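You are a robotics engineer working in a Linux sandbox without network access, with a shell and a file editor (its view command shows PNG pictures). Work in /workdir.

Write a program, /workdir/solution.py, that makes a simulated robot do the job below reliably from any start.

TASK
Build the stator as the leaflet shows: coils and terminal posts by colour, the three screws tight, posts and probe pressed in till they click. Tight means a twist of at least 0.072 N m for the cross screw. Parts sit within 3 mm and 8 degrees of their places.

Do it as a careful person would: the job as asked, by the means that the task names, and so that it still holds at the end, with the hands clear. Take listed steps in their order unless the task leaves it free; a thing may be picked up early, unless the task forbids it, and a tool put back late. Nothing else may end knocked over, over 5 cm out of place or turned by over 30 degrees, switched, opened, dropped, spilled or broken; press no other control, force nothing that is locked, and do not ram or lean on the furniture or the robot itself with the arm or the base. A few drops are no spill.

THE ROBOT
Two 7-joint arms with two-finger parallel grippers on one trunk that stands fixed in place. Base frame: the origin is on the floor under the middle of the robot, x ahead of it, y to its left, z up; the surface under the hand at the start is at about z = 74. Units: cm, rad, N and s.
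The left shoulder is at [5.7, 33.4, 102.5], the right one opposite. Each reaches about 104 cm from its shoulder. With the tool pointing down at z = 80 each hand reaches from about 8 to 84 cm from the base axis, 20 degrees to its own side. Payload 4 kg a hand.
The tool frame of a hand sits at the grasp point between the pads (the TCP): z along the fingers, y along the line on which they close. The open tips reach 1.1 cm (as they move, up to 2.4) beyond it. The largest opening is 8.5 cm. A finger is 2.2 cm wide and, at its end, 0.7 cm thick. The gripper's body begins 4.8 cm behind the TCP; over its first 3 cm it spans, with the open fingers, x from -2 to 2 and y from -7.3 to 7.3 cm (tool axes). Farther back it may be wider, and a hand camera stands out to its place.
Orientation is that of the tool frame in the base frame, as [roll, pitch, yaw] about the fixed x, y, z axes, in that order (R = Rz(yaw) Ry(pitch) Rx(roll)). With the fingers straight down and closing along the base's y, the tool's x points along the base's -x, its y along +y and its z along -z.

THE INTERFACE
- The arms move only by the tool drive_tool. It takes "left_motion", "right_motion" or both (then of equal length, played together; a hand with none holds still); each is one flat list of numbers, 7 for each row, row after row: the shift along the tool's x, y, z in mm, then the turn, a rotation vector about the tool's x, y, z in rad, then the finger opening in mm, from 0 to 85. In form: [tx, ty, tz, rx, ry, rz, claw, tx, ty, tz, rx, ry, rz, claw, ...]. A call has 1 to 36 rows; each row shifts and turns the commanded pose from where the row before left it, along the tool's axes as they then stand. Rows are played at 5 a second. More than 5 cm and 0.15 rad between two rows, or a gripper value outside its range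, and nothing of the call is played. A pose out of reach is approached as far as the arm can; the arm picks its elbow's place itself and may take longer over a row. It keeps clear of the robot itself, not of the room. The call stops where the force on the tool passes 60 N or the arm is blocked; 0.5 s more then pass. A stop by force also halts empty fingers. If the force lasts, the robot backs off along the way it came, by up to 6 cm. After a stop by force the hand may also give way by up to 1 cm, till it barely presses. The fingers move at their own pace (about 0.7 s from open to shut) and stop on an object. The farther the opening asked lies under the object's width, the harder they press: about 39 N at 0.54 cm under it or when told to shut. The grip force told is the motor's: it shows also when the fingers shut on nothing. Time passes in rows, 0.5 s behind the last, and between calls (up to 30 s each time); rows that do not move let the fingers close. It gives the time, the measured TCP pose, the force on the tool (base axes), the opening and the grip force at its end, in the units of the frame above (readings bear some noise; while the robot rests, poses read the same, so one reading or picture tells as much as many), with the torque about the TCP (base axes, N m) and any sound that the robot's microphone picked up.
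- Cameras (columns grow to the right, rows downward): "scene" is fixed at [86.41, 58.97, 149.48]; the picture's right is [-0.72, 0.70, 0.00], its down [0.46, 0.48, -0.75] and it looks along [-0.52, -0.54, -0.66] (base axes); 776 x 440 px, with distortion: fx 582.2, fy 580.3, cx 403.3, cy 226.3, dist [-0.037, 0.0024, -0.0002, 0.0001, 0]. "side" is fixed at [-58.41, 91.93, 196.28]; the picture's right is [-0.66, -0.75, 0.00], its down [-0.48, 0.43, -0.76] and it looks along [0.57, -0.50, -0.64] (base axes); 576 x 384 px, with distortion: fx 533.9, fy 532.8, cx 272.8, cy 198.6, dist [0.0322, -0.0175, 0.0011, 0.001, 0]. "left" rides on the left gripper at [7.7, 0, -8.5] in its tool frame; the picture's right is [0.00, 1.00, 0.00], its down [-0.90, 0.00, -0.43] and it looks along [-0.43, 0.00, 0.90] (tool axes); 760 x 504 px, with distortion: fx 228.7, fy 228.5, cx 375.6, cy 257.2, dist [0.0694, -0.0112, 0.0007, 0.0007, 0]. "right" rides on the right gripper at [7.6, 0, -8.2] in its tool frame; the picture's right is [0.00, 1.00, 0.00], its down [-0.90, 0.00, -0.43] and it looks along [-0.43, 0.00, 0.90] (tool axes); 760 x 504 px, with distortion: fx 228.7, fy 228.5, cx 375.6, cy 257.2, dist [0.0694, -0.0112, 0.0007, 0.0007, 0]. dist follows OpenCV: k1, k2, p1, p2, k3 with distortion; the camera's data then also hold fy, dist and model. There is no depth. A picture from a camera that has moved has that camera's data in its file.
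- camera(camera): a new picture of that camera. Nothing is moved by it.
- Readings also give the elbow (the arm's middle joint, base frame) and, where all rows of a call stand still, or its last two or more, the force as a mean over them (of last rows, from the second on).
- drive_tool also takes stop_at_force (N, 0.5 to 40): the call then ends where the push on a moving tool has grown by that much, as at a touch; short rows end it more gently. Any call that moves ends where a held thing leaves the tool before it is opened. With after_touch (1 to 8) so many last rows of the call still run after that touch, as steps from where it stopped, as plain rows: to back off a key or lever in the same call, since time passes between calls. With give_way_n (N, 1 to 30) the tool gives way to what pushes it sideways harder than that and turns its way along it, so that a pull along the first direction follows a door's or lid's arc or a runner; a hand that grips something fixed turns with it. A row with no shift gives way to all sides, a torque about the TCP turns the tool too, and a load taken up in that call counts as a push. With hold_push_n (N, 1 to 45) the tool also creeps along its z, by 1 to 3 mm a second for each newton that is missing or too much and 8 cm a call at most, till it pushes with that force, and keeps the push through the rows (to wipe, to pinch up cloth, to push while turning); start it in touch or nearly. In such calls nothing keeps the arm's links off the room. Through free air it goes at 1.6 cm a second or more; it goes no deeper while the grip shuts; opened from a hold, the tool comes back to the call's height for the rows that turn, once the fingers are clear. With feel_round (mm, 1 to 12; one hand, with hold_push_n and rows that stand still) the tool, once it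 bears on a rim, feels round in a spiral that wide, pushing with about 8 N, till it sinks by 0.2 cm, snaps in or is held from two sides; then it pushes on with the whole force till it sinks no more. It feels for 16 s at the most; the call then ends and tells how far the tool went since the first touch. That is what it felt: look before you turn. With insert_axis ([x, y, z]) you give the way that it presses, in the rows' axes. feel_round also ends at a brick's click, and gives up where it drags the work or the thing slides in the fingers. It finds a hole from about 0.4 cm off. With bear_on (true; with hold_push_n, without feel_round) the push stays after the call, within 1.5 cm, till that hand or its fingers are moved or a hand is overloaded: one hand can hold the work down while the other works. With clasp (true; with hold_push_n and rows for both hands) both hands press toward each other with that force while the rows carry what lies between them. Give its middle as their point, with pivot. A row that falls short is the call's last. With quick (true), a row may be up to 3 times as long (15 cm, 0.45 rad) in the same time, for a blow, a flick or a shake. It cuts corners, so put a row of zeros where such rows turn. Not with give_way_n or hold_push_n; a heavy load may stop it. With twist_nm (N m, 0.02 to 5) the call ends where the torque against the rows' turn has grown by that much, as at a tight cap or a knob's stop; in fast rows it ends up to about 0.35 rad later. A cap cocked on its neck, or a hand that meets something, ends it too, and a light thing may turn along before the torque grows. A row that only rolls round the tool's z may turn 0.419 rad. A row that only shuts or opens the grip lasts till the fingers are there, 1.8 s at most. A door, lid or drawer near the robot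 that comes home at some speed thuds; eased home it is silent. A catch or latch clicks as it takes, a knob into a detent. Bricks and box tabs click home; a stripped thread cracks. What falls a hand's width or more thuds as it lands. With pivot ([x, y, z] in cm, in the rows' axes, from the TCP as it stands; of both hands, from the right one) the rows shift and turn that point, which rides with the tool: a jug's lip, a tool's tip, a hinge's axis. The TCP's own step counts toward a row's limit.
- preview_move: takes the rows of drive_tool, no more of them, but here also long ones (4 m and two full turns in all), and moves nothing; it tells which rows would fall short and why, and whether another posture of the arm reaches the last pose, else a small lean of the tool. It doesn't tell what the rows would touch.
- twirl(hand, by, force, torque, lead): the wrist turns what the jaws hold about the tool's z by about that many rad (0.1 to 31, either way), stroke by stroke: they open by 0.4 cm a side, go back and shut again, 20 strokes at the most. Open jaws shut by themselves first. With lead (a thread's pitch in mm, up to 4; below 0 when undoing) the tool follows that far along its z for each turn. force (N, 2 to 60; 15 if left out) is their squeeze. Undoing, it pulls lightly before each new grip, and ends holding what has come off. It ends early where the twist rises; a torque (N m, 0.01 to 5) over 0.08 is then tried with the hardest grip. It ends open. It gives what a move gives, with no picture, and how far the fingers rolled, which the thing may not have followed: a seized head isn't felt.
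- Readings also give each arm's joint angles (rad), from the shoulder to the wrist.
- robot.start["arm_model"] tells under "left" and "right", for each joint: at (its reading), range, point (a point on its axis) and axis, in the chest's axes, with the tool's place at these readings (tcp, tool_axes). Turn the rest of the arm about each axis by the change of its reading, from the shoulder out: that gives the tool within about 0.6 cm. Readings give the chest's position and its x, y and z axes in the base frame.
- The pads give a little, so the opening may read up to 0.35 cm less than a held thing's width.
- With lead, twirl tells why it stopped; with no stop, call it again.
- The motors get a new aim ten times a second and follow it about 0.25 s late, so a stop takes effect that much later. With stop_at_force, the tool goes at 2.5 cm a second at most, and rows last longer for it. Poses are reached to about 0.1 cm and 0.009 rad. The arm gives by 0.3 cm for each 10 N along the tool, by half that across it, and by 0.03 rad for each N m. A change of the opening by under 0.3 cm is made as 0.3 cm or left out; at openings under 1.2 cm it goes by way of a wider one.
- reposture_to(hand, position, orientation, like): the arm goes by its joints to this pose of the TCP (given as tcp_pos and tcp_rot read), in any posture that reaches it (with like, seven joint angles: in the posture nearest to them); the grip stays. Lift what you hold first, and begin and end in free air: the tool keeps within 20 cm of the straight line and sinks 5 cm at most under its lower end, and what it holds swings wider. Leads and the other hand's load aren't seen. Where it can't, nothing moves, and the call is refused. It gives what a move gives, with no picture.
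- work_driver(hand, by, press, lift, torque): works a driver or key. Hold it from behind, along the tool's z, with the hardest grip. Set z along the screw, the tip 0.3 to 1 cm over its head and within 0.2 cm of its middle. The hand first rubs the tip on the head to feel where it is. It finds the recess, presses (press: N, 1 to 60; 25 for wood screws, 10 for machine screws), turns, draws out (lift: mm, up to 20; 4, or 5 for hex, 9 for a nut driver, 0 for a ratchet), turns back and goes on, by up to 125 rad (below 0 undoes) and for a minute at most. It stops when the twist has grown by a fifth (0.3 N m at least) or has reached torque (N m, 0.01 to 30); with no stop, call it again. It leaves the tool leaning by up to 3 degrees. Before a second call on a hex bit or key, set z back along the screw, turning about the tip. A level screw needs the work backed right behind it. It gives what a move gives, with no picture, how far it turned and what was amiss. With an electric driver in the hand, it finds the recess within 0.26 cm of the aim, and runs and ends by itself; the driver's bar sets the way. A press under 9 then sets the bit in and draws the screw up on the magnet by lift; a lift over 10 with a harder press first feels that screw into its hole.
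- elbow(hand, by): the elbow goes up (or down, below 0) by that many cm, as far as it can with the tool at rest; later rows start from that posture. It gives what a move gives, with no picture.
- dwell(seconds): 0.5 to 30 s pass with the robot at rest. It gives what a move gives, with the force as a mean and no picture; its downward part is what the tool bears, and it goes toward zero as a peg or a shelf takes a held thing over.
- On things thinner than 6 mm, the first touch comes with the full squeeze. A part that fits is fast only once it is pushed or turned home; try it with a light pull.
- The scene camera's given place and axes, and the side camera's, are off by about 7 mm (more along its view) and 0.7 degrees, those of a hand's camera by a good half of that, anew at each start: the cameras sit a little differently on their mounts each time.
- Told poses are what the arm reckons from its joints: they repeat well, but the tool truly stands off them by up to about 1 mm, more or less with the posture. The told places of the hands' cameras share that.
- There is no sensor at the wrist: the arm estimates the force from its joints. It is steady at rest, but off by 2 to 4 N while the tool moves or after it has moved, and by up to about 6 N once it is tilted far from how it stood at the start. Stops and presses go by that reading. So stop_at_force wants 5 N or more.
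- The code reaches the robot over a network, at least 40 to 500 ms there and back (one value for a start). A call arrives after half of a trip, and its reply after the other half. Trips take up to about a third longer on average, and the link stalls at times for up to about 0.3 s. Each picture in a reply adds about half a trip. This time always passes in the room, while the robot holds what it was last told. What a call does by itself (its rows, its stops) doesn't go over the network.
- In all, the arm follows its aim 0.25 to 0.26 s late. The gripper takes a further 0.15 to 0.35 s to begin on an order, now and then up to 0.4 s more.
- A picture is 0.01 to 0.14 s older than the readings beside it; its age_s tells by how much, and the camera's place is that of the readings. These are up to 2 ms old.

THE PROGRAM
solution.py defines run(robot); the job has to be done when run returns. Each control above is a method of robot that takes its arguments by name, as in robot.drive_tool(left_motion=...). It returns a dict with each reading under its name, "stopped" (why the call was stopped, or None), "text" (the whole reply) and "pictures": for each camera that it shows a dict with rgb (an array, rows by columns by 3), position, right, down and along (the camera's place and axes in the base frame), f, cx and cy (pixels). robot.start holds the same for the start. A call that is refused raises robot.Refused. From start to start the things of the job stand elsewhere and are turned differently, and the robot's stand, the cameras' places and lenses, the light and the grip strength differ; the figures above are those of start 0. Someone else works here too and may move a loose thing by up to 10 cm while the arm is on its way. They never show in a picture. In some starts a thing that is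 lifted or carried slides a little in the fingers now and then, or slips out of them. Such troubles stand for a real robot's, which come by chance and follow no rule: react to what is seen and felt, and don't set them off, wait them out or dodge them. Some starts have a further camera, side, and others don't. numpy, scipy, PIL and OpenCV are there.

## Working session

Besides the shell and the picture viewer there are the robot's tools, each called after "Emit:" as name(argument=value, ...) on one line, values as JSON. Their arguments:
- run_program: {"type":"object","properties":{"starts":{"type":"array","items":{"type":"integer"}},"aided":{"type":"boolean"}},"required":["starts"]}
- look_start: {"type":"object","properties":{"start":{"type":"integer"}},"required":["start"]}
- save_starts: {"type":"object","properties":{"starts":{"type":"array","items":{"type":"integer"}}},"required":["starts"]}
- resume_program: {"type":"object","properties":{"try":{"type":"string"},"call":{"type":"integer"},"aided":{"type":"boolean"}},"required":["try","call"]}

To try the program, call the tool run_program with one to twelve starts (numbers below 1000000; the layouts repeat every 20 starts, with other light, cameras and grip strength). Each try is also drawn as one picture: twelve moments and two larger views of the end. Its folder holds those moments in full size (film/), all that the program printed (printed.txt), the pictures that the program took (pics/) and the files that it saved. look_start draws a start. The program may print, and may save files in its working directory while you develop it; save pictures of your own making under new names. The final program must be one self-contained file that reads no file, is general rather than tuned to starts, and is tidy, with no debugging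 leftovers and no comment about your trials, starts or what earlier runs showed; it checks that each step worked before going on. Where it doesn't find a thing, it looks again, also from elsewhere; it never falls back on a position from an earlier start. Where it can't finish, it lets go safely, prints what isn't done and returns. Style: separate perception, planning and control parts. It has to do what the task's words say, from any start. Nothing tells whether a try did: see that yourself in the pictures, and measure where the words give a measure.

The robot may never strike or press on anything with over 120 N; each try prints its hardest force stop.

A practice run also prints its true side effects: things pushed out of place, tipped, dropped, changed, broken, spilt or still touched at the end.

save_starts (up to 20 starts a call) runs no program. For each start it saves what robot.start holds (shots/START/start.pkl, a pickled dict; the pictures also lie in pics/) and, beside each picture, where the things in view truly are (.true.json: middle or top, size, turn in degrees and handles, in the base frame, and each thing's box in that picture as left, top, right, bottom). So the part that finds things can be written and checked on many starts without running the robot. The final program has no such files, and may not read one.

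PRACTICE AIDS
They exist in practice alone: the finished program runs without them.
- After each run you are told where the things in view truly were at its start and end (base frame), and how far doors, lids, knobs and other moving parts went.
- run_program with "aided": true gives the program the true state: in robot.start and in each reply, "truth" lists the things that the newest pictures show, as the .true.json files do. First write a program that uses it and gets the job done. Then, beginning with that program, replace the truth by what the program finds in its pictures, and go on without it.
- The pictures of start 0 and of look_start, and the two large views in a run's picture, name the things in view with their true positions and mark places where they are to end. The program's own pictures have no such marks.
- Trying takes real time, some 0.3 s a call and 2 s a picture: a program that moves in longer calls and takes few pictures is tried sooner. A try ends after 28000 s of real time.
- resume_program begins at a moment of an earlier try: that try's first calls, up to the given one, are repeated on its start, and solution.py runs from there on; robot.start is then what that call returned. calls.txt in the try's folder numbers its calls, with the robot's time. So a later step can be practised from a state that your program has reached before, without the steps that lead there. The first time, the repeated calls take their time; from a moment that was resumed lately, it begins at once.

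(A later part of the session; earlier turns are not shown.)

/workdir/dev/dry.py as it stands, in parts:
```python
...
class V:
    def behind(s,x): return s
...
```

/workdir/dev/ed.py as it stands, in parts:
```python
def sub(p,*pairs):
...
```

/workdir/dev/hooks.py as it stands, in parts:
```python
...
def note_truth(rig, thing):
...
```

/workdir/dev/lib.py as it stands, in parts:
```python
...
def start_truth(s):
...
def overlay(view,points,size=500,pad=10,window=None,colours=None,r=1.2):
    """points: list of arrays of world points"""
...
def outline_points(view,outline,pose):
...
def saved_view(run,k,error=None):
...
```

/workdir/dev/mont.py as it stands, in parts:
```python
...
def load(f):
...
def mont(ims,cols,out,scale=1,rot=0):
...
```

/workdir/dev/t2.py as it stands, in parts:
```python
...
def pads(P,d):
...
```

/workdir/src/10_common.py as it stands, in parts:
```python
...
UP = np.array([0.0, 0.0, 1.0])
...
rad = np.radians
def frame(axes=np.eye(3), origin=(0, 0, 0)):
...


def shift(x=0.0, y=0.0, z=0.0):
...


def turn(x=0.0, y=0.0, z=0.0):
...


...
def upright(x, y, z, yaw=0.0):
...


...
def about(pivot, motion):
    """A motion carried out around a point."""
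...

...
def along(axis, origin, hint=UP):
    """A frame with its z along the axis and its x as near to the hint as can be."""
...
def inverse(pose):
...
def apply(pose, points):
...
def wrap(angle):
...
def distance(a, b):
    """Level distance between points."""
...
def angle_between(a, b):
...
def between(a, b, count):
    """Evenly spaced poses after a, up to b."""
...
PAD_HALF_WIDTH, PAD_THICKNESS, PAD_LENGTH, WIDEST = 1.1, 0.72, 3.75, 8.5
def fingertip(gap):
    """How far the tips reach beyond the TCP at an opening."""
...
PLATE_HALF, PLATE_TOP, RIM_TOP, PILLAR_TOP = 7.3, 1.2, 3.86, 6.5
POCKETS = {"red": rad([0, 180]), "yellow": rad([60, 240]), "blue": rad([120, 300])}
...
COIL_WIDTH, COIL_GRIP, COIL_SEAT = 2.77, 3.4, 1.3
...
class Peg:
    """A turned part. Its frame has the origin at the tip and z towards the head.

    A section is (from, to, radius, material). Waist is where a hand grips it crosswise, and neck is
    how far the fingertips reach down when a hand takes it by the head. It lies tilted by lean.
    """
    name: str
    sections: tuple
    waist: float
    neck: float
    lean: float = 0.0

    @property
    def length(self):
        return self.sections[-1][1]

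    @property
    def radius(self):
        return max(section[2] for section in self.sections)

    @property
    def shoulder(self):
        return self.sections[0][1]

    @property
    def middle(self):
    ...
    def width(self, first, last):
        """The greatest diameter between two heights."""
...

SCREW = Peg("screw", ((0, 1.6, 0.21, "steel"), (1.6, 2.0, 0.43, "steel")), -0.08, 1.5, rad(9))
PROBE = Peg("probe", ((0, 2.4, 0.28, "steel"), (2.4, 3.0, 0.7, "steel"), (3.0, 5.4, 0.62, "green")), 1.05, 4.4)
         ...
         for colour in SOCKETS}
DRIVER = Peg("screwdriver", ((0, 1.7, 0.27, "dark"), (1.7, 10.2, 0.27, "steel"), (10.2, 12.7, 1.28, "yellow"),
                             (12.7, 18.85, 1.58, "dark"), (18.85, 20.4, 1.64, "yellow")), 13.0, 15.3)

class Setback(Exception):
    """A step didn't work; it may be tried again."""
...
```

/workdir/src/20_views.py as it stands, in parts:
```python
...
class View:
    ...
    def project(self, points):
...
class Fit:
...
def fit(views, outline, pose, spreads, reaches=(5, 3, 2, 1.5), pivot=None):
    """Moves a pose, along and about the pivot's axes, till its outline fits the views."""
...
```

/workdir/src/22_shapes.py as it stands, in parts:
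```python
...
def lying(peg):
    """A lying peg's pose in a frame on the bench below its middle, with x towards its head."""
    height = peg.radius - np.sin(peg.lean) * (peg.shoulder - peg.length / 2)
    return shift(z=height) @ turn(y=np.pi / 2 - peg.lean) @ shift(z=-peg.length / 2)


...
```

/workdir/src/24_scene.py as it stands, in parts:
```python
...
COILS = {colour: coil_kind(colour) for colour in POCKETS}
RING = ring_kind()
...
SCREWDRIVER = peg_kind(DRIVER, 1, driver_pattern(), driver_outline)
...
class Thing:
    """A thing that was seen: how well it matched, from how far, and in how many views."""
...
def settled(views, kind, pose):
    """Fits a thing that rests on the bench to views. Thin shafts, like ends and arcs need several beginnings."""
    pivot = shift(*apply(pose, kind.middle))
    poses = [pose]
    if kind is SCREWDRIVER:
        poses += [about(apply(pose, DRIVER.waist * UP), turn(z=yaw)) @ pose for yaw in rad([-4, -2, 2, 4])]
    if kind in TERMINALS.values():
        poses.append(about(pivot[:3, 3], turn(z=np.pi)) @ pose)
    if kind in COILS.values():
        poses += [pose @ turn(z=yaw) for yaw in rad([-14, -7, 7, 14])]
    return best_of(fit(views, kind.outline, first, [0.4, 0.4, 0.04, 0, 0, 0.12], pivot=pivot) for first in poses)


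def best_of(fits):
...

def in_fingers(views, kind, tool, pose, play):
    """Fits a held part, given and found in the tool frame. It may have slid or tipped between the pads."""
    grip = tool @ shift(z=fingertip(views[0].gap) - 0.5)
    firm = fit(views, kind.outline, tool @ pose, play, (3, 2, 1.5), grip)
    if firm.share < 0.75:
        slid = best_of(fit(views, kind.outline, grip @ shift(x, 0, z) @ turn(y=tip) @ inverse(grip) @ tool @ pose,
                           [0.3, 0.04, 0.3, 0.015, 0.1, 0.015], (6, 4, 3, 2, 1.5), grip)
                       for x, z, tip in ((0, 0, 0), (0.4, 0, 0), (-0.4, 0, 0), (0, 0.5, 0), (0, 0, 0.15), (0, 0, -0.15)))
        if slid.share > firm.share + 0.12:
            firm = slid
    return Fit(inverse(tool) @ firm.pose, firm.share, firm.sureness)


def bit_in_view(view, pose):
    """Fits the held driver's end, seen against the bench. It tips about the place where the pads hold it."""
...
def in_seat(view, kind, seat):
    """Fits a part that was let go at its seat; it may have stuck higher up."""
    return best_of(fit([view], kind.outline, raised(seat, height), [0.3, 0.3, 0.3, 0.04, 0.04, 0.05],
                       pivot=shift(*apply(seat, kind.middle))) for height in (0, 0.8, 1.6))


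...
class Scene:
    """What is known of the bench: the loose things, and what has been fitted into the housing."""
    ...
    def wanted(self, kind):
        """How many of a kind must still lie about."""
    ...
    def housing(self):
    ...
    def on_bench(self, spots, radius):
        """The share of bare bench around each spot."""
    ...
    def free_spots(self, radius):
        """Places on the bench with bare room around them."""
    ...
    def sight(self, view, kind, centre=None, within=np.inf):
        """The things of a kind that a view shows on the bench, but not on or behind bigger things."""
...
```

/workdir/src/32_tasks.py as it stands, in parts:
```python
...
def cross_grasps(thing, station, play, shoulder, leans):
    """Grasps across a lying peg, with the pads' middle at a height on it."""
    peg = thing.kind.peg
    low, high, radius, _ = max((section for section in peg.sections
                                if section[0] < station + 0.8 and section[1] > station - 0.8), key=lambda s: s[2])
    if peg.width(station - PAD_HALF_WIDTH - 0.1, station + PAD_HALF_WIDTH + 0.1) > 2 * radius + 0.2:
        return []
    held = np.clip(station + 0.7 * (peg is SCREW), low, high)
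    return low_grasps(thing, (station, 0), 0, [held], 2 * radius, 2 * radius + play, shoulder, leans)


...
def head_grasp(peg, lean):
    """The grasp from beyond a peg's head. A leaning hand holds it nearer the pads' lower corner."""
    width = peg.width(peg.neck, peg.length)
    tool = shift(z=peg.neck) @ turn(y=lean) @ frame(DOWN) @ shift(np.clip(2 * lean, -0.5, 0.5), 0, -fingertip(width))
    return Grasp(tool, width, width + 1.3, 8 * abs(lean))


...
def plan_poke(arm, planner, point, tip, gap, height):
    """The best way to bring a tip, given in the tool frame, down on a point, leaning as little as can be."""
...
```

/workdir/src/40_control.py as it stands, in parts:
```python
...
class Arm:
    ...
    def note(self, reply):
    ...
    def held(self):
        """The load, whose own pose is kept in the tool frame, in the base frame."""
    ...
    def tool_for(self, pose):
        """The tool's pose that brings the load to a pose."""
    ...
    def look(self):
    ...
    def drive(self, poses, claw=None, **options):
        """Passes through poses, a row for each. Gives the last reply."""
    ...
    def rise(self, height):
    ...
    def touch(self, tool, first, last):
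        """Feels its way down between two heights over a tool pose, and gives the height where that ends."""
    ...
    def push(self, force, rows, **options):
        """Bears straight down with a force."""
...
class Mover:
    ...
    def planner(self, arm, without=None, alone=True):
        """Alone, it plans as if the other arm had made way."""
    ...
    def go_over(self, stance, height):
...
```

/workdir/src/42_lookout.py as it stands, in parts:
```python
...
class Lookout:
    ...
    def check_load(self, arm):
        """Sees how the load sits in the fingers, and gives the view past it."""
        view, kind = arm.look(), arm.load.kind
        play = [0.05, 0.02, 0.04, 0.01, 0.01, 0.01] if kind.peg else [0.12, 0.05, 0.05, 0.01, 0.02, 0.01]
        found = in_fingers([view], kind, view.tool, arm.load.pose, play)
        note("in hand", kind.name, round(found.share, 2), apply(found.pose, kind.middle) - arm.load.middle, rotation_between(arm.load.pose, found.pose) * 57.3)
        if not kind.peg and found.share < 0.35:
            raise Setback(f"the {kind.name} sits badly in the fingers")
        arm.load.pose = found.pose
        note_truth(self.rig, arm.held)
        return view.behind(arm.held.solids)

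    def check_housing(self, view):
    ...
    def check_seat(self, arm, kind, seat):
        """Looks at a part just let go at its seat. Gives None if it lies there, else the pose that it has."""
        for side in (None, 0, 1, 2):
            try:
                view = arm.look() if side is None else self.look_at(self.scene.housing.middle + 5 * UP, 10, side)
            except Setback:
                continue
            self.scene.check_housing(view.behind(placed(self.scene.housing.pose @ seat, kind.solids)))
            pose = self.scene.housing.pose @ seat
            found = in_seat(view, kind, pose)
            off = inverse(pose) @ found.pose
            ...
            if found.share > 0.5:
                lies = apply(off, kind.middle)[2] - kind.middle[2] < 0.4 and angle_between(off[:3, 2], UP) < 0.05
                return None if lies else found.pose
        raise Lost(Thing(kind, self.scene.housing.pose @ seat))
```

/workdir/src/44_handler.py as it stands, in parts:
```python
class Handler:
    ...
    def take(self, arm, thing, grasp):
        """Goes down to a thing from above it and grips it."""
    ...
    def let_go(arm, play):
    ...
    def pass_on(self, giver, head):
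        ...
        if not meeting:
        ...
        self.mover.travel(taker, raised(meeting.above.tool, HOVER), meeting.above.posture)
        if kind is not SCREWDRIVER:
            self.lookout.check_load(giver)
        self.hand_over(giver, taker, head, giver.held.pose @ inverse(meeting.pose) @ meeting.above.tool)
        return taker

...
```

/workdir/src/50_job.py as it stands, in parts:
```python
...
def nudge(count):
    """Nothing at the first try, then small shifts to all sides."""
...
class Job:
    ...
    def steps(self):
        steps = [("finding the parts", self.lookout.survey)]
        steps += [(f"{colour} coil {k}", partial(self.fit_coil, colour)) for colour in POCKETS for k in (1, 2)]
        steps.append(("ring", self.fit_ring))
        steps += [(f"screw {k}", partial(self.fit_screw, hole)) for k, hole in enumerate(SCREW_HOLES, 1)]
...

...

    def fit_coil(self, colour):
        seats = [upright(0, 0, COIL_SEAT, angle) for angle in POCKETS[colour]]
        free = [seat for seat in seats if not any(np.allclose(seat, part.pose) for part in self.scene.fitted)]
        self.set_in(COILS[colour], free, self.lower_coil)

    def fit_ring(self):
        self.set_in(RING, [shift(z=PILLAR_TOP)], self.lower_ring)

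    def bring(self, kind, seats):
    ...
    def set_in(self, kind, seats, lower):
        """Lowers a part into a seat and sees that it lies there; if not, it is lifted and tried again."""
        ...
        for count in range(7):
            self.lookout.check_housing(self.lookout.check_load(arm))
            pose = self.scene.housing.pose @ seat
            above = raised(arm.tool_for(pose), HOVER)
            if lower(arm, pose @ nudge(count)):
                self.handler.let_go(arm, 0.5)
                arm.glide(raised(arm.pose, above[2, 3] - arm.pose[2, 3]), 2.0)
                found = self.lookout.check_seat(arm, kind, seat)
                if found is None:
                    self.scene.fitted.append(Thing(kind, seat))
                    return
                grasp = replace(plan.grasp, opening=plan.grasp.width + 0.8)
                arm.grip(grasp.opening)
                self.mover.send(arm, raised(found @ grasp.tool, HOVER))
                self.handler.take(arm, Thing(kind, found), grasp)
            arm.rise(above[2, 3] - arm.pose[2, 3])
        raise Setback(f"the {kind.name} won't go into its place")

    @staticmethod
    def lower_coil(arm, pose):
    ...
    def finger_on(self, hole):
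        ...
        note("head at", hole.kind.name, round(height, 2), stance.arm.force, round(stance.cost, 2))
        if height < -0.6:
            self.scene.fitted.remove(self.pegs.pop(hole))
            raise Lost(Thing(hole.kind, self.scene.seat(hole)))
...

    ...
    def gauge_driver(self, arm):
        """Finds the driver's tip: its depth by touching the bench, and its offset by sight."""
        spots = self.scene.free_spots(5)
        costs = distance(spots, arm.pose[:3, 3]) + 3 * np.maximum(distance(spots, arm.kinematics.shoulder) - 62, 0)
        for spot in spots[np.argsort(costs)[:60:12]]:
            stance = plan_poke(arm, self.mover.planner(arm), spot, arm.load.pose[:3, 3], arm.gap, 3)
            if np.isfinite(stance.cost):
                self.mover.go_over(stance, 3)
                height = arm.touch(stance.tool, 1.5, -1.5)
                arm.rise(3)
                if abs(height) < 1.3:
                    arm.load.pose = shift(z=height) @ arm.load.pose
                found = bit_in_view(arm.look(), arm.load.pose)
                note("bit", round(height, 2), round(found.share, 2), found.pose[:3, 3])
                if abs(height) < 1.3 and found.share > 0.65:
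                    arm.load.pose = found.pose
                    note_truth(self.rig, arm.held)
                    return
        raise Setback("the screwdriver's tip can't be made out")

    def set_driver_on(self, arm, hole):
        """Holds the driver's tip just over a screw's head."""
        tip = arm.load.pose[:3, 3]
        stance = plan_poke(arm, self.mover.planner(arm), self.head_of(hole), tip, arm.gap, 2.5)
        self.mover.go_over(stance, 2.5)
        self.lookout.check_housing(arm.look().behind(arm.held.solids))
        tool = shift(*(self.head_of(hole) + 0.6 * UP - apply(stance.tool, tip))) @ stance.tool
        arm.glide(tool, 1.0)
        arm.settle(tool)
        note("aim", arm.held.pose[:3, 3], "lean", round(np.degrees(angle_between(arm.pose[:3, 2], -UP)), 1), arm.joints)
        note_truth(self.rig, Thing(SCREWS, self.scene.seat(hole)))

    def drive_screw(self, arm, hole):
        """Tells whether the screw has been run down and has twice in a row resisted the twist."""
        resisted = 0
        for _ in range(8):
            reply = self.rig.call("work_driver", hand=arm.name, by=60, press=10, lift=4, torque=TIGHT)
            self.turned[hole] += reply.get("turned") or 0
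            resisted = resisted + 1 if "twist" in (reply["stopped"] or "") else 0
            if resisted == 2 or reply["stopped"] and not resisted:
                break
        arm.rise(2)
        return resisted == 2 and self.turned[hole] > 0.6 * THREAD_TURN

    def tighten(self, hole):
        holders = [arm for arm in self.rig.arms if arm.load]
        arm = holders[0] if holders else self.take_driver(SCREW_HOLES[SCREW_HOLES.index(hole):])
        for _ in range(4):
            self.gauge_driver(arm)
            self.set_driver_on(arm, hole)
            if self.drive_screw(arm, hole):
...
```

```bash
cd /workdir && grep -h "work_driver" runs/035_start*/log.txt | sed -e 's/^\[[^]]*\] *//' | sed -e 's/[0-9.]\+/#/g' | sort | uniq -c | sort -rn | cut -c1-400 | head -20; grep -E "bit|aim|work_driver" runs/035_start2/log.txt | cut -c1-210 | head -50
```

```text
     33 work_driver: None | turned: #
     24 work_driver: the twist has grown | turned: #
     17 work_driver: the bit has slid off the head | turned: #
     15 work_driver: the bit has left its recess | turned: #
     13 work_driver: the bit has found no recess | turned: #
      3 work_driver: it turns freely and follows no thread | turned: #
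      2 work_driver: no touch within # cm | turned: #
[309 t=727 v47] bit 0.43 1.0 [-0.29  0.96 17.97]
[315 t=736 v48] aim [58.32 19.24 82.85] lean 0.2 [ 0.21  0.6  -0.12  1.15  0.07  1.4   2.31]
[316 t=800 v48]    work_driver: the bit has found no recess | turned: 0.0
[324 t=812 v49] bit 0.04 0.87 [-1.01  0.19 18.01]
[329 t=819 v50] aim [58.37 19.23 82.88] lean 0.3 [ 0.32  0.6   0.15  1.14 -0.08  1.41 -0.71]
[330 t=882 v50]    work_driver: None | turned: 11.414
[331 t=932 v50]    work_driver: None | turned: 13.526
[332 t=981 v50]    work_driver: None | turned: 12.741
[333 t=992 v50]    work_driver: the twist has grown | turned: 1.763
[334 t=1006 v50]    work_driver: the twist has grown | turned: 0.0
[343 t=1022 v51] bit -0.15 0.9 [-1.92  0.   17.78]
[349 t=1032 v52] aim [52.21 11.5  82.89] lean 0.3 [ 0.43  0.53  0.04  1.27 -0.03  1.33 -0.91]
[350 t=1094 v52]    work_driver: the bit has found no recess | turned: 0.0
[359 t=1111 v53] bit 0.06 0.6 [-1.98 -0.18 17.83]
[364 t=1120 v54] bit -0.05 1.0 [-2.01 -0.19 17.78]
[368 t=1126 v55] aim [52.19 11.42 82.76] lean 0.1 [ 0.45  0.52  0.09  1.29 -0.05  1.33 -1.4 ]
[369 t=1177 v55]    work_driver: the bit has found no recess | turned: 0.0
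[378 t=1195 v56] bit 0.01 0.99 [-2.03 -0.17 17.79]
[383 t=1202 v57] aim [52.19 11.41 82.88] lean 0.4 [ 0.54  0.47  0.21  1.38 -0.1   1.3  -2.41]
[384 t=1263 v57]    work_driver: None | turned: 12.252
[385 t=1316 v57]    work_driver: the bit has found no recess | turned: 8.954
[394 t=1331 v58] bit -0.15 1.0 [-2.9   0.09 17.51]
[400 t=1339 v59] aim [52.24 11.48 82.66] lean 0.2 [ 0.37  0.46 -0.14  1.42  0.07  1.27  2.63]
[401 t=1402 v59]    work_driver: the bit has found no recess | turned: 0.0
[453 t=1522 v62] bit 0.07 1.0 [-0.14  0.82 17.63]
[459 t=1532 v63] aim [52.26 11.42 82.53] lean 0.0 [ 0.44  0.53 -0.01  1.29  0.01  1.32  2.17]
[460 t=1564 v63]    work_driver: the bit has slid off the head | turned: 0.0
[469 t=1579 v64] bit 0.01 0.92 [-0.26  0.41 17.66]
[475 t=1587 v65] aim [52.19 11.46 82.4 ] lean 0.3 [ 0.5   0.51  0.12  1.33 -0.06  1.3  -0.38]
[476 t=1602 v65]    work_driver: the bit has left its recess | turned: 0.908
[485 t=1616 v66] bit 0.02 0.99 [-0.51  0.32 17.67]
[489 t=1622 v67] aim [52.15 11.45 82.48] lean 0.1 [ 0.41  0.52 -0.06  1.31  0.03  1.31  1.63]
[490 t=1686 v67]    work_driver: the bit has found no recess | turned: 0.0
[496 t=1698 v68] bit -0.03 0.66 [-1.84  0.22 17.55]
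[502 t=1707 v69] aim [52.19 11.44 82.44] lean 0.3 [ 0.44  0.52  0.07  1.32 -0.03  1.32 -1.42]
[503 t=1734 v69]    work_driver: the bit has slid off the head | turned: 0.908
[552 t=1848 v72] bit 0.5 1.0 [-0.3   0.93 18.08]
[557 t=1857 v73] aim [52.22 11.51 82.45] lean 0.1 [ 0.44  0.53 -0.01  1.28  0.    1.33  2.17]
[558 t=1900 v73]    work_driver: the bit has left its recess | turned: 0.768
[566 t=1912 v74] bit -0.12 1.0 [-2.41  0.12 17.82]
[571 t=1919 v75] aim [52.18 11.39 82.44] lean 0.4 [ 0.49  0.54  0.03  1.27 -0.02  1.33  1.11]
[572 t=1986 v75]    work_driver: the bit has left its recess | turned: 0.873
[578 t=1997 v76] bit -0.3 0.57 [-4.31  0.1  17.12]
[585 t=2008 v77] bit 0.01 0.67 [-4.29  0.1  17.13]
[589 t=2014 v78] aim [52.14 11.53 82.45] lean 0.3 [ 0.52  0.52 -0.    1.33  0.    1.3   1.57]
[590 t=2046 v78]    work_driver: the bit has slid off the head | turned: 0.0
[597 t=2059 v79] bit 0.35 0.62 [-4.55  0.09 17.41]
[603 t=2069 v80] bit 0.03 0.66 [-4.52  0.07 17.45]
[607 t=2075 v81] aim [52.2  11.35 82.42] lean 0.1 [ 0.41  0.47  0.1   1.4  -0.05  1.28 -1.89]
[608 t=2097 v81]    work_driver: the bit has slid off the head | turned: 0.367
```

```bash
cd /workdir && cat > dev/t28.py <<'E'
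from lib import *
t=[t for t in start_truth(0) if 'driver' in t['name']][0]; print(t)
ims=[]
for k in (7,8,9):
    v=saved_view('/workdir/runs/032_start0',k)
    other=v.hands[1][0]
    pts=apply(other,[[0,0,-9],[0,0,7],[0,6,0],[0,-6,0],[5,0,0],[-5,0,0]])
    print(v.hands[1][1], np.linalg.norm(v.eye-other[:3,3]))
    ims.append(overlay(v,[pts],520))
mont(ims,3).save('/workdir/tmp/a.png') if False else Image.fromarray(np.hstack([np.array(i) for i in ims])).save('/workdir/tmp/a.png')
E
cd dev && python t28.py
```

```text
Traceback (most recent call last):
  File "/workdir/dev/t28.py", line 2, in <module>
    t=[t for t in start_truth(0) if 'driver' in t['name']][0]; print(t)
      ~~~~~~~~~~~~~~~~~~~~~~~~~~~~~~~~~~~~~~~~~~~~~~~~~~~~^^^
IndexError: list index out of range
```

View /workdir/tmp/a.png

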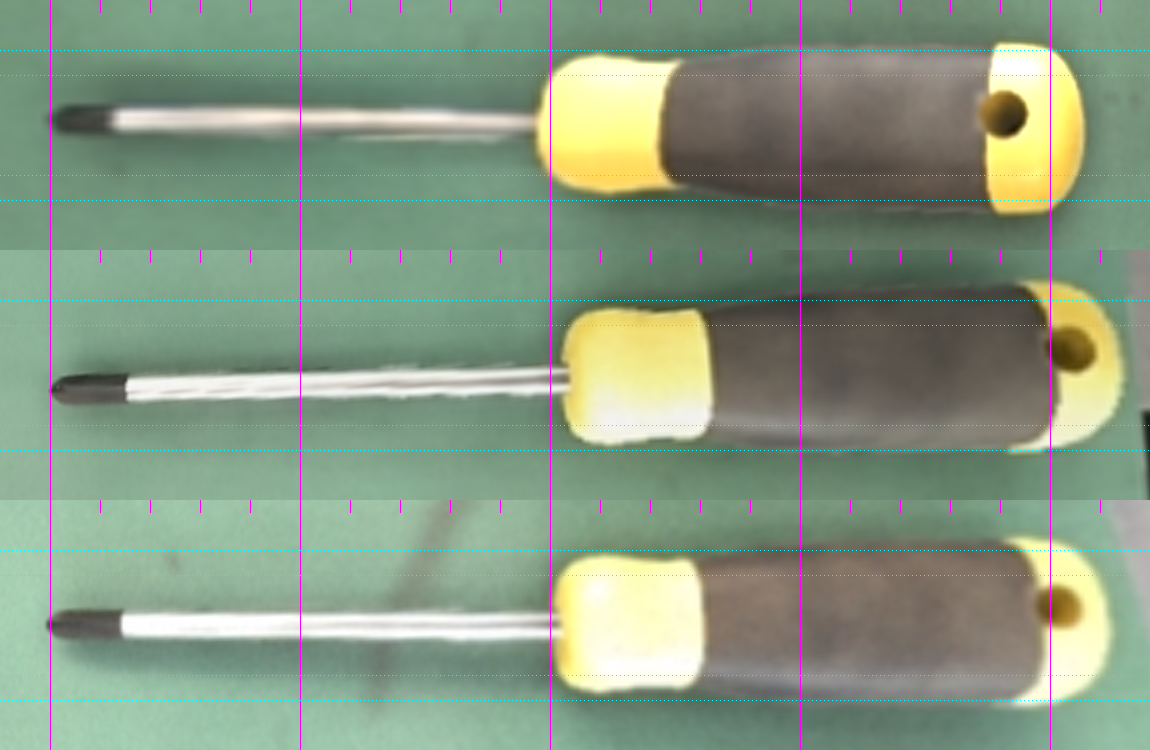

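```bash
cd /workdir/dev && cat > t28.py <<'E'
from lib import *
for s in (1,2,5):
    print([t for t in start_truth(s) if 'driver' in t['name']][:1])
ims=[]
for k in (7,8,9):
    v=saved_view('/workdir/runs/032_start0',k)
    other=v.hands[1][0]
    pts=apply(other,[[0,0,-9],[0,0,7],[0,6,0],[0,-6,0],[5,0,0],[-5,0,0]])
    print(v.hands[1][1], np.linalg.norm(v.eye-other[:3,3]))
    ims.append(overlay(v,[pts],520))
Image.fromarray(np.hstack([np.array(i) for i in ims])).save('/workdir/tmp/a.png')
E
python t28.py
```

```text
[{'name': 'cross screwdriver', 'centre': [47.8, -27.3, 75.5], 'size': [20.4, 3.4, 3.1], 'yaw': -1.0, 'tilt': 0, 'foot_top_z': [74.0, 77.1], 'handles': [[42.2, -27.2, 75.5]], 'box': [330, 153, 375, 185]}]
[{'name': 'cross screwdriver', 'centre': [41.0, -30.3, 75.5], 'size': [20.4, 3.4, 3.1], 'yaw': 19.0, 'tilt': 0, 'foot_top_z': [74.0, 77.1], 'handles': [[35.7, -32.1, 75.5]], 'box': [105, 199, 138, 267]}]
[{'name': 'cross screwdriver', 'centre': [52.2, -34.7, 75.5], 'size': [20.4, 3.4, 3.1], 'yaw': 1.0, 'tilt': 0, 'foot_top_z': [74.0, 77.1], 'handles': [[46.6, -34.8, 75.5]], 'box': [189, 199, 216, 260]}]
2.99 18.528875013581057
2.99 18.496425081073905
2.99 18.490063495605934
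```

View /workdir/tmp/a.png

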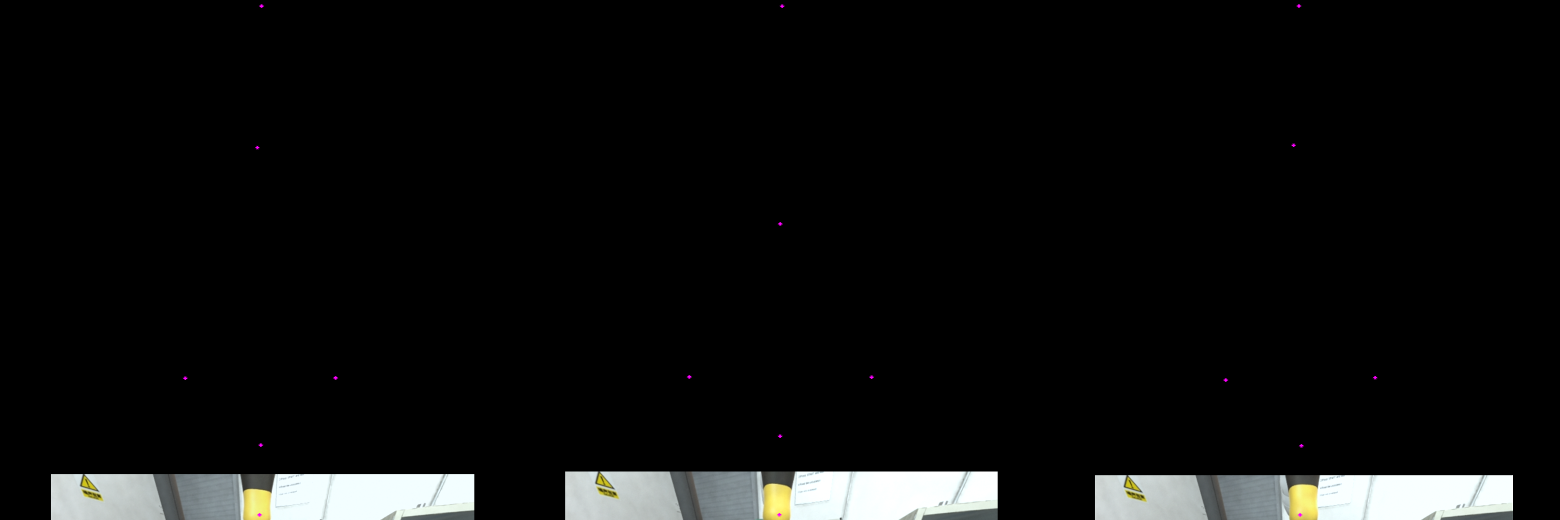

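```bash
cd /workdir/dev && grep -n "shoulder\b" ../src/*.py | grep -v kinematics.shoulder | grep -v "def \|self.shoulder\|arm.shoulder" | head; cat > /tmp/e1.py <<'E'
from ed import sub
sub('src/10_common.py',
('''    how far the fingertips reach down when a hand takes it by the head. It lies tilted by lean.
    """
    name: str
    sections: tuple
    waist: float
    neck: float
    lean: float = 0.0
''','''    how far the fingertips reach down when a hand takes it by the head. It lies with its middle
    at a height above the bench, and tilted by lean.
    """
    name: str
    sections: tuple
    waist: float
    neck: float
    height: float = 0.7
    lean: float = 0.0
'''),
('''    @property
    def shoulder(self):
        return self.sections[0][1]

''',''),
('''-0.08, 1.5, rad(9))''','''0.05, 1.5, 0.335, rad(9))'''),
('''(10.2, 12.7, 1.28, "yellow"),
                             (12.7, 18.85, 1.58, "dark"), (18.85, 20.4, 1.64, "yellow")), 13.0, 15.3)''',
'''(10.2, 12.7, 1.33, "yellow"),
                             (12.7, 14.5, 1.42, "dark"), (14.5, 18.85, 1.62, "dark"), (18.85, 20.4, 1.68, "yellow")),
             12.3, 13.8, 1.17, rad(3.3))'''))
sub('src/22_shapes.py',
('''    height = peg.radius - np.sin(peg.lean) * (peg.shoulder - peg.length / 2)
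    return shift(z=height) @''','''    return shift(z=peg.height) @'''))
E
python /tmp/e1.py 2>&1 || PYTHONPATH=. python /tmp/e1.py; cat ed.py; cat > t29.py <<'E'
from lib import *
import re
# driver fits at hover views of run 35 against truth
for s in (1,2,14,16,18,5):
    d=f'/workdir/runs/035_start{s}'
    for l in open(d+'/log.txt'):
        m=re.match(r'\[\d+ t=\d+ v(\d+)\] pick screwdriver',l)
        if not m: continue
        v=saved_view(d,int(m[1]))
        t=[t for t in v.truth or [] if 'driver' in t['name']]
        if not t: continue
        t=t[0]; c=np.array(t['centre']); h=np.array(t['handles'][0]); yaw=np.arctan2(*(h-c)[1::-1])
        sc=Scene(); sc.bare[:]=True
        th=max(sc.sight(v,SCREWDRIVER,c,15),key=lambda t:t.score)
        g=upright(*c[:2],74,yaw)
        print(s,m[1],round(th.score,2),apply(inverse(g),th.middle),round(np.degrees(wrap(np.arctan2(th.pose[1,2],th.pose[0,2])-yaw)),1))
E
python t29.py
```

```text
../src/22_shapes.py:186:    height = peg.radius - np.sin(peg.lean) * (peg.shoulder - peg.length / 2)
../src/32_tasks.py:4:# How far a hand may lean, and by how much that is turned aside from the way to its shoulder.
../src/32_tasks.py:47:        tool = leaned(tool, centre + thing.kind.peg.radius * UP, apply(about(centre, turn(z=aside)), shoulder), lean)
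../src/32_tasks.py:63:    return low_grasps(thing, (station, 0), 0, [held], 2 * radius, 2 * radius + play, shoulder, leans)
../src/32_tasks.py:69:    return cross_grasps(thing, peg.waist, 1.1, shoulder, LEANS[:1] if peg is SCREW else LEANS[:2])
../src/32_tasks.py:92:        return cross_grasps(thing, peg.waist, 1.1, shoulder, LEANS)
../src/32_tasks.py:94:              for grasp in cross_grasps(thing, station, 0.8, shoulder, LEANS)]
../src/32_tasks.py:97:            thing, (peg.length / 2, side), np.pi / 2, [0, peg.length], peg.length, peg.length + 0.8, shoulder, LEANS)]
Traceback (most recent call last):
  File "/tmp/e1.py", line 1, in <module>
    from ed import sub
ModuleNotFoundError: No module named 'ed'
def sub(p,*pairs):
    p='/workdir/'+p; s=open(p).read()
    for a,b in pairs:
        assert s.count(a)==1,(p,a,s.count(a))
        s=s.replace(a,b)
    open(p,'w').write(s)
1 48 0.79 [0.788 0.02  1.14 ] -0.4
1 58 0.79 [ 0.759 -0.033  1.157] -0.2
1 75 0.77 [0.767 0.011 1.147] -0.9
2 46 0.6 [ 0.814 -0.01   1.154] -0.4
2 61 0.8 [-0.038  0.044  1.154] -0.6
2 71 0.74 [ 0.571 -0.021  1.143] 0.0
2 83 0.83 [-0.023 -0.005  1.16 ] 0.0
14 48 0.77 [-0.068  0.016  1.132] -0.1
14 49 0.81 [ 0.142 -0.012  1.139] 0.3
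14 59 0.76 [-0.03  -0.024  1.137] 0.4
14 74 0.78 [-0.112 -0.072  1.138] 0.5
14 84 0.76 [-0.14  -0.024  1.136] -0.1
14 94 0.79 [-0.037 -0.054  1.125] 0.3
14 102 0.79 [0.606 0.091 1.156] -0.5
18 50 0.78 [0.562 0.038 1.168] -0.6
18 51 0.75 [ 0.67  -0.056  1.169] -0.9
18 61 0.74 [0.721 0.065 1.161] -1.4
5 52 0.77 [0.67  0.114 1.137] -0.7
```

```bash
cd /workdir/dev && cat > t30.py <<'E'
from lib import *
ims=[]
for s,k in ((1,48),(2,46),(14,48),(18,51)):
    v=saved_view(f'/workdir/runs/035_start{s}',k)
    t=[t for t in v.truth or [] if 'driver' in t['name']][0]
    c=np.array(t['centre']); h=np.array(t['handles'][0]); yaw=np.arctan2(*(h-c)[1::-1])
    sc=Scene(); sc.bare[:]=True
    th=max(sc.sight(v,SCREWDRIVER,c,15),key=lambda t:t.score)
    g=upright(*c[:2],74,yaw)@SCREWDRIVER.rest
    a=outline_points(v,driver_outline,g);b=outline_points(v,driver_outline,th.pose)
    uv=v.project(a);lo=uv.min(0)-12;hi=uv.max(0)+12
    im=np.array(overlay(v,[a,b],700,window=(*lo,*hi)))
    if im.shape[0]>im.shape[1]: im=np.rot90(im)
    ims.append(np.pad(im,((0,0),(0,702-im.shape[1]),(0,0))))
    print(apply(inverse(g),v.eye))
Image.fromarray(np.vstack(ims)).save('/workdir/tmp/a.png')
E
python t30.py
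```

```text
[-17.47   -0.045   6.048]
[-17.584   0.41    6.558]
[-17.366  -2.542  22.556]
[-17.667   0.097   7.137]
```

View /workdir/tmp/a.png

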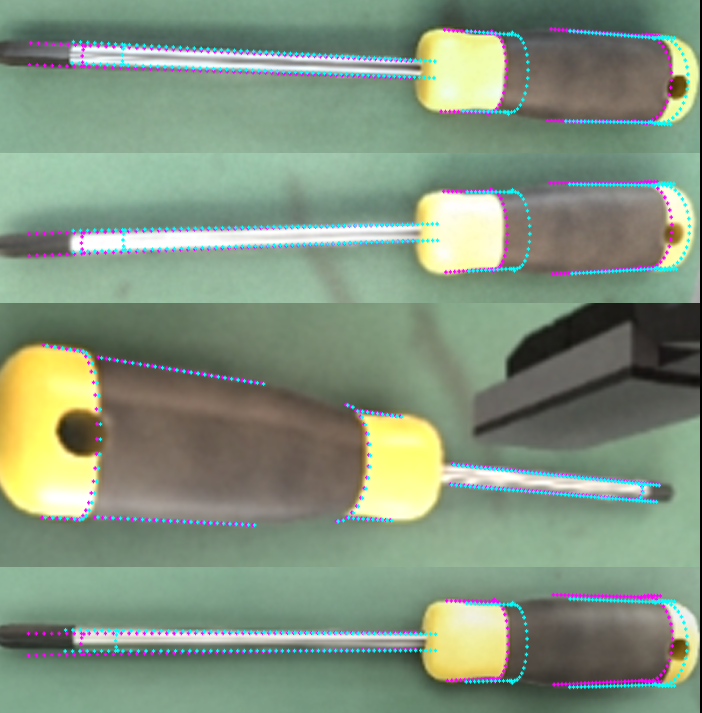

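```bash
cd /workdir/dev && cat > /tmp/e1.py <<'E'
from ed import sub
sub('src/10_common.py',('((0, 1.7, 0.27, "dark"), (1.7, 10.2, 0.27','((0, 1.5, 0.27, "dark"), (1.5, 10.2, 0.27'))
sub('src/24_scene.py',
('''        poses += [about(apply(pose, DRIVER.waist * UP), turn(z=yaw)) @ pose for yaw in rad([-4, -2, 2, 4])]
''','''        poses = [about(apply(pose, 14 * UP), turn(z=yaw)) @ pose @ shift(z=slide)
                 for yaw in rad([-4, -2, 0, 2, 4]) for slide in (-0.7, 0, 0.6)]
'''),
('''[0.3, 0.3, 0.3, 0.04, 0.04, 0.05],
''','''[0.1, 0.1, 0.3, 0.02, 0.02, 0.03],
'''))
sub('src/32_tasks.py',
('''    width = peg.width(peg.neck, peg.length)
''','''    width = peg.width(peg.neck, peg.neck + PAD_LENGTH)
'''),
('''    if peg.width(station - PAD_HALF_WIDTH - 0.1, station + PAD_HALF_WIDTH + 0.1) > 2 * radius + 0.2:''',
'''    if peg.width(station - PAD_HALF_WIDTH - 0.1, station + PAD_HALF_WIDTH + 0.1) > 2 * radius + 0.2:'''))
sub('src/42_lookout.py',
('''        play = [0.05, 0.02, 0.04, 0.01, 0.01, 0.01] if kind.peg else [0.12, 0.05, 0.05, 0.01, 0.02, 0.01]
        found = in_fingers([view], kind, view.tool, arm.load.pose, play)
''','''        found = in_fingers(view, kind, arm.load.pose)
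'''),
('''        if not kind.peg and found.share < 0.35:''','''        if found.share < 0.35:'''),
('''"""Sees how the load sits''','''"""Sees how a coil or the ring sits'''),
('''                lies = apply(off, kind.middle)[2] - kind.middle[2] < 0.4 and angle_between(off[:3, 2], UP) < 0.05
                return None if lies else found.pose''',
'''                height, tilt = apply(off, kind.middle)[2] - kind.middle[2], angle_between(off[:3, 2], UP)
                slack = 1 if kind is RING else 2
                return None if height < 0.45 * slack and tilt < 0.06 * slack else found.pose'''))
sub('src/24_scene.py',
('''def in_fingers(views, kind, tool, pose, play):
    """Fits a held part, given and found in the tool frame. It may have slid or tipped between the pads."""
    grip = tool @ shift(z=fingertip(views[0].gap) - 0.5)
    firm = fit(views, kind.outline, tool @ pose, play, (3, 2, 1.5), grip)
    if firm.share < 0.75:
        slid = best_of(fit(views, kind.outline, grip @ shift(x, 0, z) @ turn(y=tip) @ inverse(grip) @ tool @ pose,
                           [0.3, 0.04, 0.3, 0.015, 0.1, 0.015], (6, 4, 3, 2, 1.5), grip)
                       for x, z, tip in ((0, 0, 0), (0.4, 0, 0), (-0.4, 0, 0), (0, 0.5, 0), (0, 0, 0.15), (0, 0, -0.15)))
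        if slid.share > firm.share + 0.12:
            firm = slid
    return Fit(inverse(tool) @ firm.pose, firm.share, firm.sureness)
''','''def in_fingers(view, kind, pose):
    """Fits a held part, given and found in the tool frame. It may have slid or tipped between the pads."""
    grip, pose = view.tool @ shift(z=fingertip(view.gap) - 0.5), view.tool @ pose
    found = fit([view], kind.outline, pose, [0.12, 0.05, 0.05, 0.01, 0.02, 0.01], (3, 2, 1.5), grip)
    if found.share < 0.75:
        slides = ((0, 0, 0), (0.4, 0, 0), (-0.4, 0, 0), (0, 0.5, 0), (0, 1.0, 0), (0, 0, 0.15), (0, 0, -0.15))
        slid = best_of(fit([view], kind.outline, grip @ shift(x, 0, z) @ turn(y=tip) @ inverse(grip) @ pose,
                           [0.3, 0.04, 0.3, 0.015, 0.1, 0.015], (6, 4, 3, 2, 1.5), grip) for x, z, tip in slides)
        found = slid if slid.share > found.share + 0.12 else found
    return replace(found, pose=inverse(view.tool) @ found.pose)
'''))
sub('src/44_handler.py',
('''        if kind is not SCREWDRIVER:
            self.lookout.check_load(giver)
''',''))
sub('src/50_job.py',
('''        steps += [(f"{colour} coil {k}", partial(self.fit_coil, colour)) for colour in POCKETS for k in (1, 2)]
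''','''        steps += [(f"{colour} coils", partial(self.fit_coils, colour)) for colour in POCKETS]
'''),
('''    def fit_coil(self, colour):
        seats = [upright(0, 0, COIL_SEAT, angle) for angle in POCKETS[colour]]
        free = [seat for seat in seats if not any(np.allclose(seat, part.pose) for part in self.scene.fitted)]
        self.set_in(COILS[colour], free, self.lower_coil)

    def fit_ring(self):
        self.set_in(RING, [shift(z=PILLAR_TOP)], self.lower_ring)
''','''    def fit_coils(self, colour):
        seats = [upright(0, 0, COIL_SEAT, angle) for angle in POCKETS[colour]]
        while self.scene.wanted(COILS[colour]):
            free = [seat for seat in seats if not any(np.allclose(seat, part.pose) for part in self.scene.fitted)]
            self.set_in(COILS[colour], free, self.lower_coil)

    def fit_ring(self):
        if self.scene.wanted(RING):
            self.set_in(RING, [shift(z=PILLAR_TOP)], self.lower_ring)
'''),
('''                if found is None:
                    self.scene.fitted.append(Thing(kind, seat))
                    return
''','''                self.scene.fitted.append(Thing(kind, seat))
                if found is None:
                    return
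'''),
('''                self.handler.take(arm, Thing(kind, found), grasp)
''','''                self.handler.take(arm, Thing(kind, found), grasp)
                self.scene.fitted.pop()
'''),
('''            self.lookout.check_housing(self.lookout.check_load(arm))
            seat = self.scene.seat(hole) @ nudge(count)
            tool = arm.tool_for(along(UP, seat[:3, 3], arm.held.pose[:3, 0]))
            height = arm.touch(tool, hole.depth + 0.5, -0.3)
            note("inserted", (arm.pose - tool)[:3, 3], arm.force)
            if height > hole.depth - 0.4:
                arm.push(8, 3, feel_round=4)
                height = arm.pose[2, 3] - tool[2, 3]
                note("felt", (arm.pose - tool)[:3, 3], arm.force)
            if height < hole.depth - 0.4:
                self.pegs[hole] = Thing(hole.kind, inverse(self.scene.housing.pose) @ self.scene.seat(hole))
                self.scene.fitted.append(self.pegs[hole])
                self.handler.let_go(arm, 0.6)
                arm.rise(hover - height)
                return
            arm.rise(hover - height)
        raise Setback(f"the {peg.name} won't go into its hole")
''','''            self.lookout.check_housing(arm.look().behind(arm.held.solids))
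            note_truth(self.rig, arm.held)
            seat = self.scene.seat(hole) @ nudge(count)
            tool = arm.tool_for(along(UP, seat[:3, 3], arm.held.pose[:3, 0]))
            if self.lower_peg(arm, tool, hole.depth):
                self.pegs[hole] = Thing(hole.kind, inverse(self.scene.housing.pose) @ self.scene.seat(hole))
                self.scene.fitted.append(self.pegs[hole])
                self.handler.let_go(arm, 0.6)
            arm.rise(tool[2, 3] + hover - arm.pose[2, 3])
            if not arm.load:
                return
        raise Setback(f"the {peg.name} won't go into its hole")

    @staticmethod
    def lower_peg(arm, tool, depth):
        """Tells whether it comes to bear deep in its hole, at once or after feeling round."""
        height = arm.touch(tool, depth + 0.6, -0.8)
        note("inserted", (arm.pose - tool)[:3, 3], arm.force)
        if height < 0.27:
            return height > -0.7
        felt = arm.push(8, 3, feel_round=4)["stopped"] or ""
        height = arm.pose[2, 3] - tool[2, 3]
        note("felt", (arm.pose - tool)[:3, 3], arm.force)
        return -0.7 < height < depth - (0.15 if "held from two sides" in felt else 0.45)
'''),
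('''        if height < -0.6:
''','''        if height < -0.55:
'''),
('''        spots = self.scene.free_spots(5)
        costs = distance(spots, arm.pose[:3, 3]) + 3 * np.maximum(distance(spots, arm.kinematics.shoulder) - 62, 0)
        for spot in spots[np.argsort(costs)[:60:12]]:
            stance = plan_poke(arm, self.mover.planner(arm), spot, arm.load.pose[:3, 3], arm.gap, 3)
            if np.isfinite(stance.cost):
                self.mover.go_over(stance, 3)
                height = arm.touch(stance.tool, 1.5, -1.5)
                arm.rise(3)
                if abs(height) < 1.3:
                    arm.load.pose = shift(z=height) @ arm.load.pose
                found = bit_in_view(arm.look(), arm.load.pose)
                note("bit", round(height, 2), round(found.share, 2), found.pose[:3, 3])
                if abs(height) < 1.3 and found.share > 0.65:
                    arm.load.pose = found.pose
                    note_truth(self.rig, arm.held)
                    return
        raise Setback("the screwdriver's tip can't be made out")
''','''        spots = self.scene.free_spots(5)
        costs = (distance(spots, arm.pose[:3, 3]) + 60 * (1 - self.scene.on_bench(spots, 25))
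                 + 3 * np.maximum(distance(spots, arm.kinematics.shoulder) - 62, 0))
        for spot in spots[np.argsort(costs)[:60:12]]:
            stance = plan_poke(arm, self.mover.planner(arm), spot, arm.load.pose[:3, 3], arm.gap, 3)
            if np.isfinite(stance.cost):
                self.mover.go_over(stance, 3)
                if self.straighten_driver(arm, spot):
                    return
        raise Setback("the screwdriver's tip can't be made out")

    def straighten_driver(self, arm, spot):
        """Rests the tip on the bench, moves the hand over it where the driver has tipped, and looks at it."""
        aside = np.zeros(2)
        for count in range(4):
            height = arm.touch(shift(*spot - arm.held.pose[:3, 3]) @ arm.pose, 1.5, -1.5)
            if aside.any():
                goal = arm.pose @ shift(*aside)
                arm.drive([arm.pose] * 2 + between(arm.pose, goal, 8) + [goal] * 2, hold_push_n=8)
                arm.load.pose = shift(*-aside) @ arm.load.pose
                arm.load.pose = along(apply(arm.load.pose, 16 * UP) + [*aside, 0] - arm.load.pose[:3, 3],
                                      arm.load.pose[:3, 3])
            arm.rise(3)
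            if abs(height) > 1.3:
                return False
            found = bit_in_view(arm.look(), shift(z=height) @ arm.load.pose)
            note("bit", round(height, 2), round(found.share, 2), found.pose[:3, 3], arm.gap)
            if found.share < 0.65:
                return False
            arm.load.pose, aside = found.pose, found.pose[:2, 3] * [1, 0]
            if abs(aside[0]) < 0.5:
                break
        return True
'''))
E
PYTHONPATH=. python /tmp/e1.py; python t29.py; sed -n 1,60p exp/e12.py; python - <<'E'
import pickle,glob,numpy as np
for s in (1,5,18,16):
    f=sorted(glob.glob(f'/workdir/runs/035_start{s}/cp_*.pkl'))[0]
    b=np.unpackbits(pickle.load(open(f,'rb'))['bare'])[:95*171].reshape(95,171)
    xs=np.flatnonzero(b.sum(1)>25)+10;ys=np.flatnonzero(b.sum(0)>15)-85
    print(s,xs.min(),xs.max(),ys.min(),ys.max())
E
```

```text
1 48 0.82 [0.114 0.018 1.119] -0.3
1 58 0.8 [ 0.141 -0.048  1.121] -0.1
1 75 0.82 [0.134 0.011 1.123] -0.8
2 46 0.69 [-0.009 -0.013  1.12 ] -0.2
2 61 0.81 [-0.004  0.041  1.107] -0.6
2 71 0.81 [ 0.013 -0.012  1.099] -0.0
2 83 0.84 [ 0.014 -0.008  1.111] 0.0
14 48 0.78 [-0.06   0.009  1.173] -0.1
14 49 0.82 [ 0.144 -0.012  1.147] 0.3
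14 59 0.77 [-0.028  0.012  1.147] 0.2
14 74 0.78 [-0.088 -0.063  1.177] 0.4
14 84 0.79 [-0.135 -0.054  1.171] 0.1
14 94 0.79 [-0.038 -0.054  1.13 ] 0.3
14 102 0.84 [0.068 0.101 1.162] -0.4
18 50 0.82 [0.035 0.038 1.116] -0.6
18 51 0.8 [ 0.048 -0.042  1.144] -0.9
18 61 0.79 [0.103 0.087 1.155] -1.3
5 52 0.86 [-0.039  0.108  1.128] -0.6


def run(robot):
    job = Job(robot); restore(job); sc = job.scene
    def truth(name): return [(t["centre"], t["tilt"], t["yaw"]) for t in job.rig.last["truth"] if name in t["name"] and distance(t["centre"], (47, 2)) < 8]
    arm = job.rig.left
    for torque in (.15, .15, .2, .25, .3, .4, .5, .7, 1.0):
        r = job.rig.call("work_driver", hand=arm.name, by=8, press=10, lift=4, torque=torque)
        arm.look(); note("after", torque, r["turned"], r["left_torque"], arm.pose[:3, 3], truth("cross screw"), truth("housing"))
        if "crack" in r["text"] or "slid" in r["text"]: break
1 33 98 -56 64
5 37 101 -56 65
18 33 96 -71 49
16 38 96 -61 59
```

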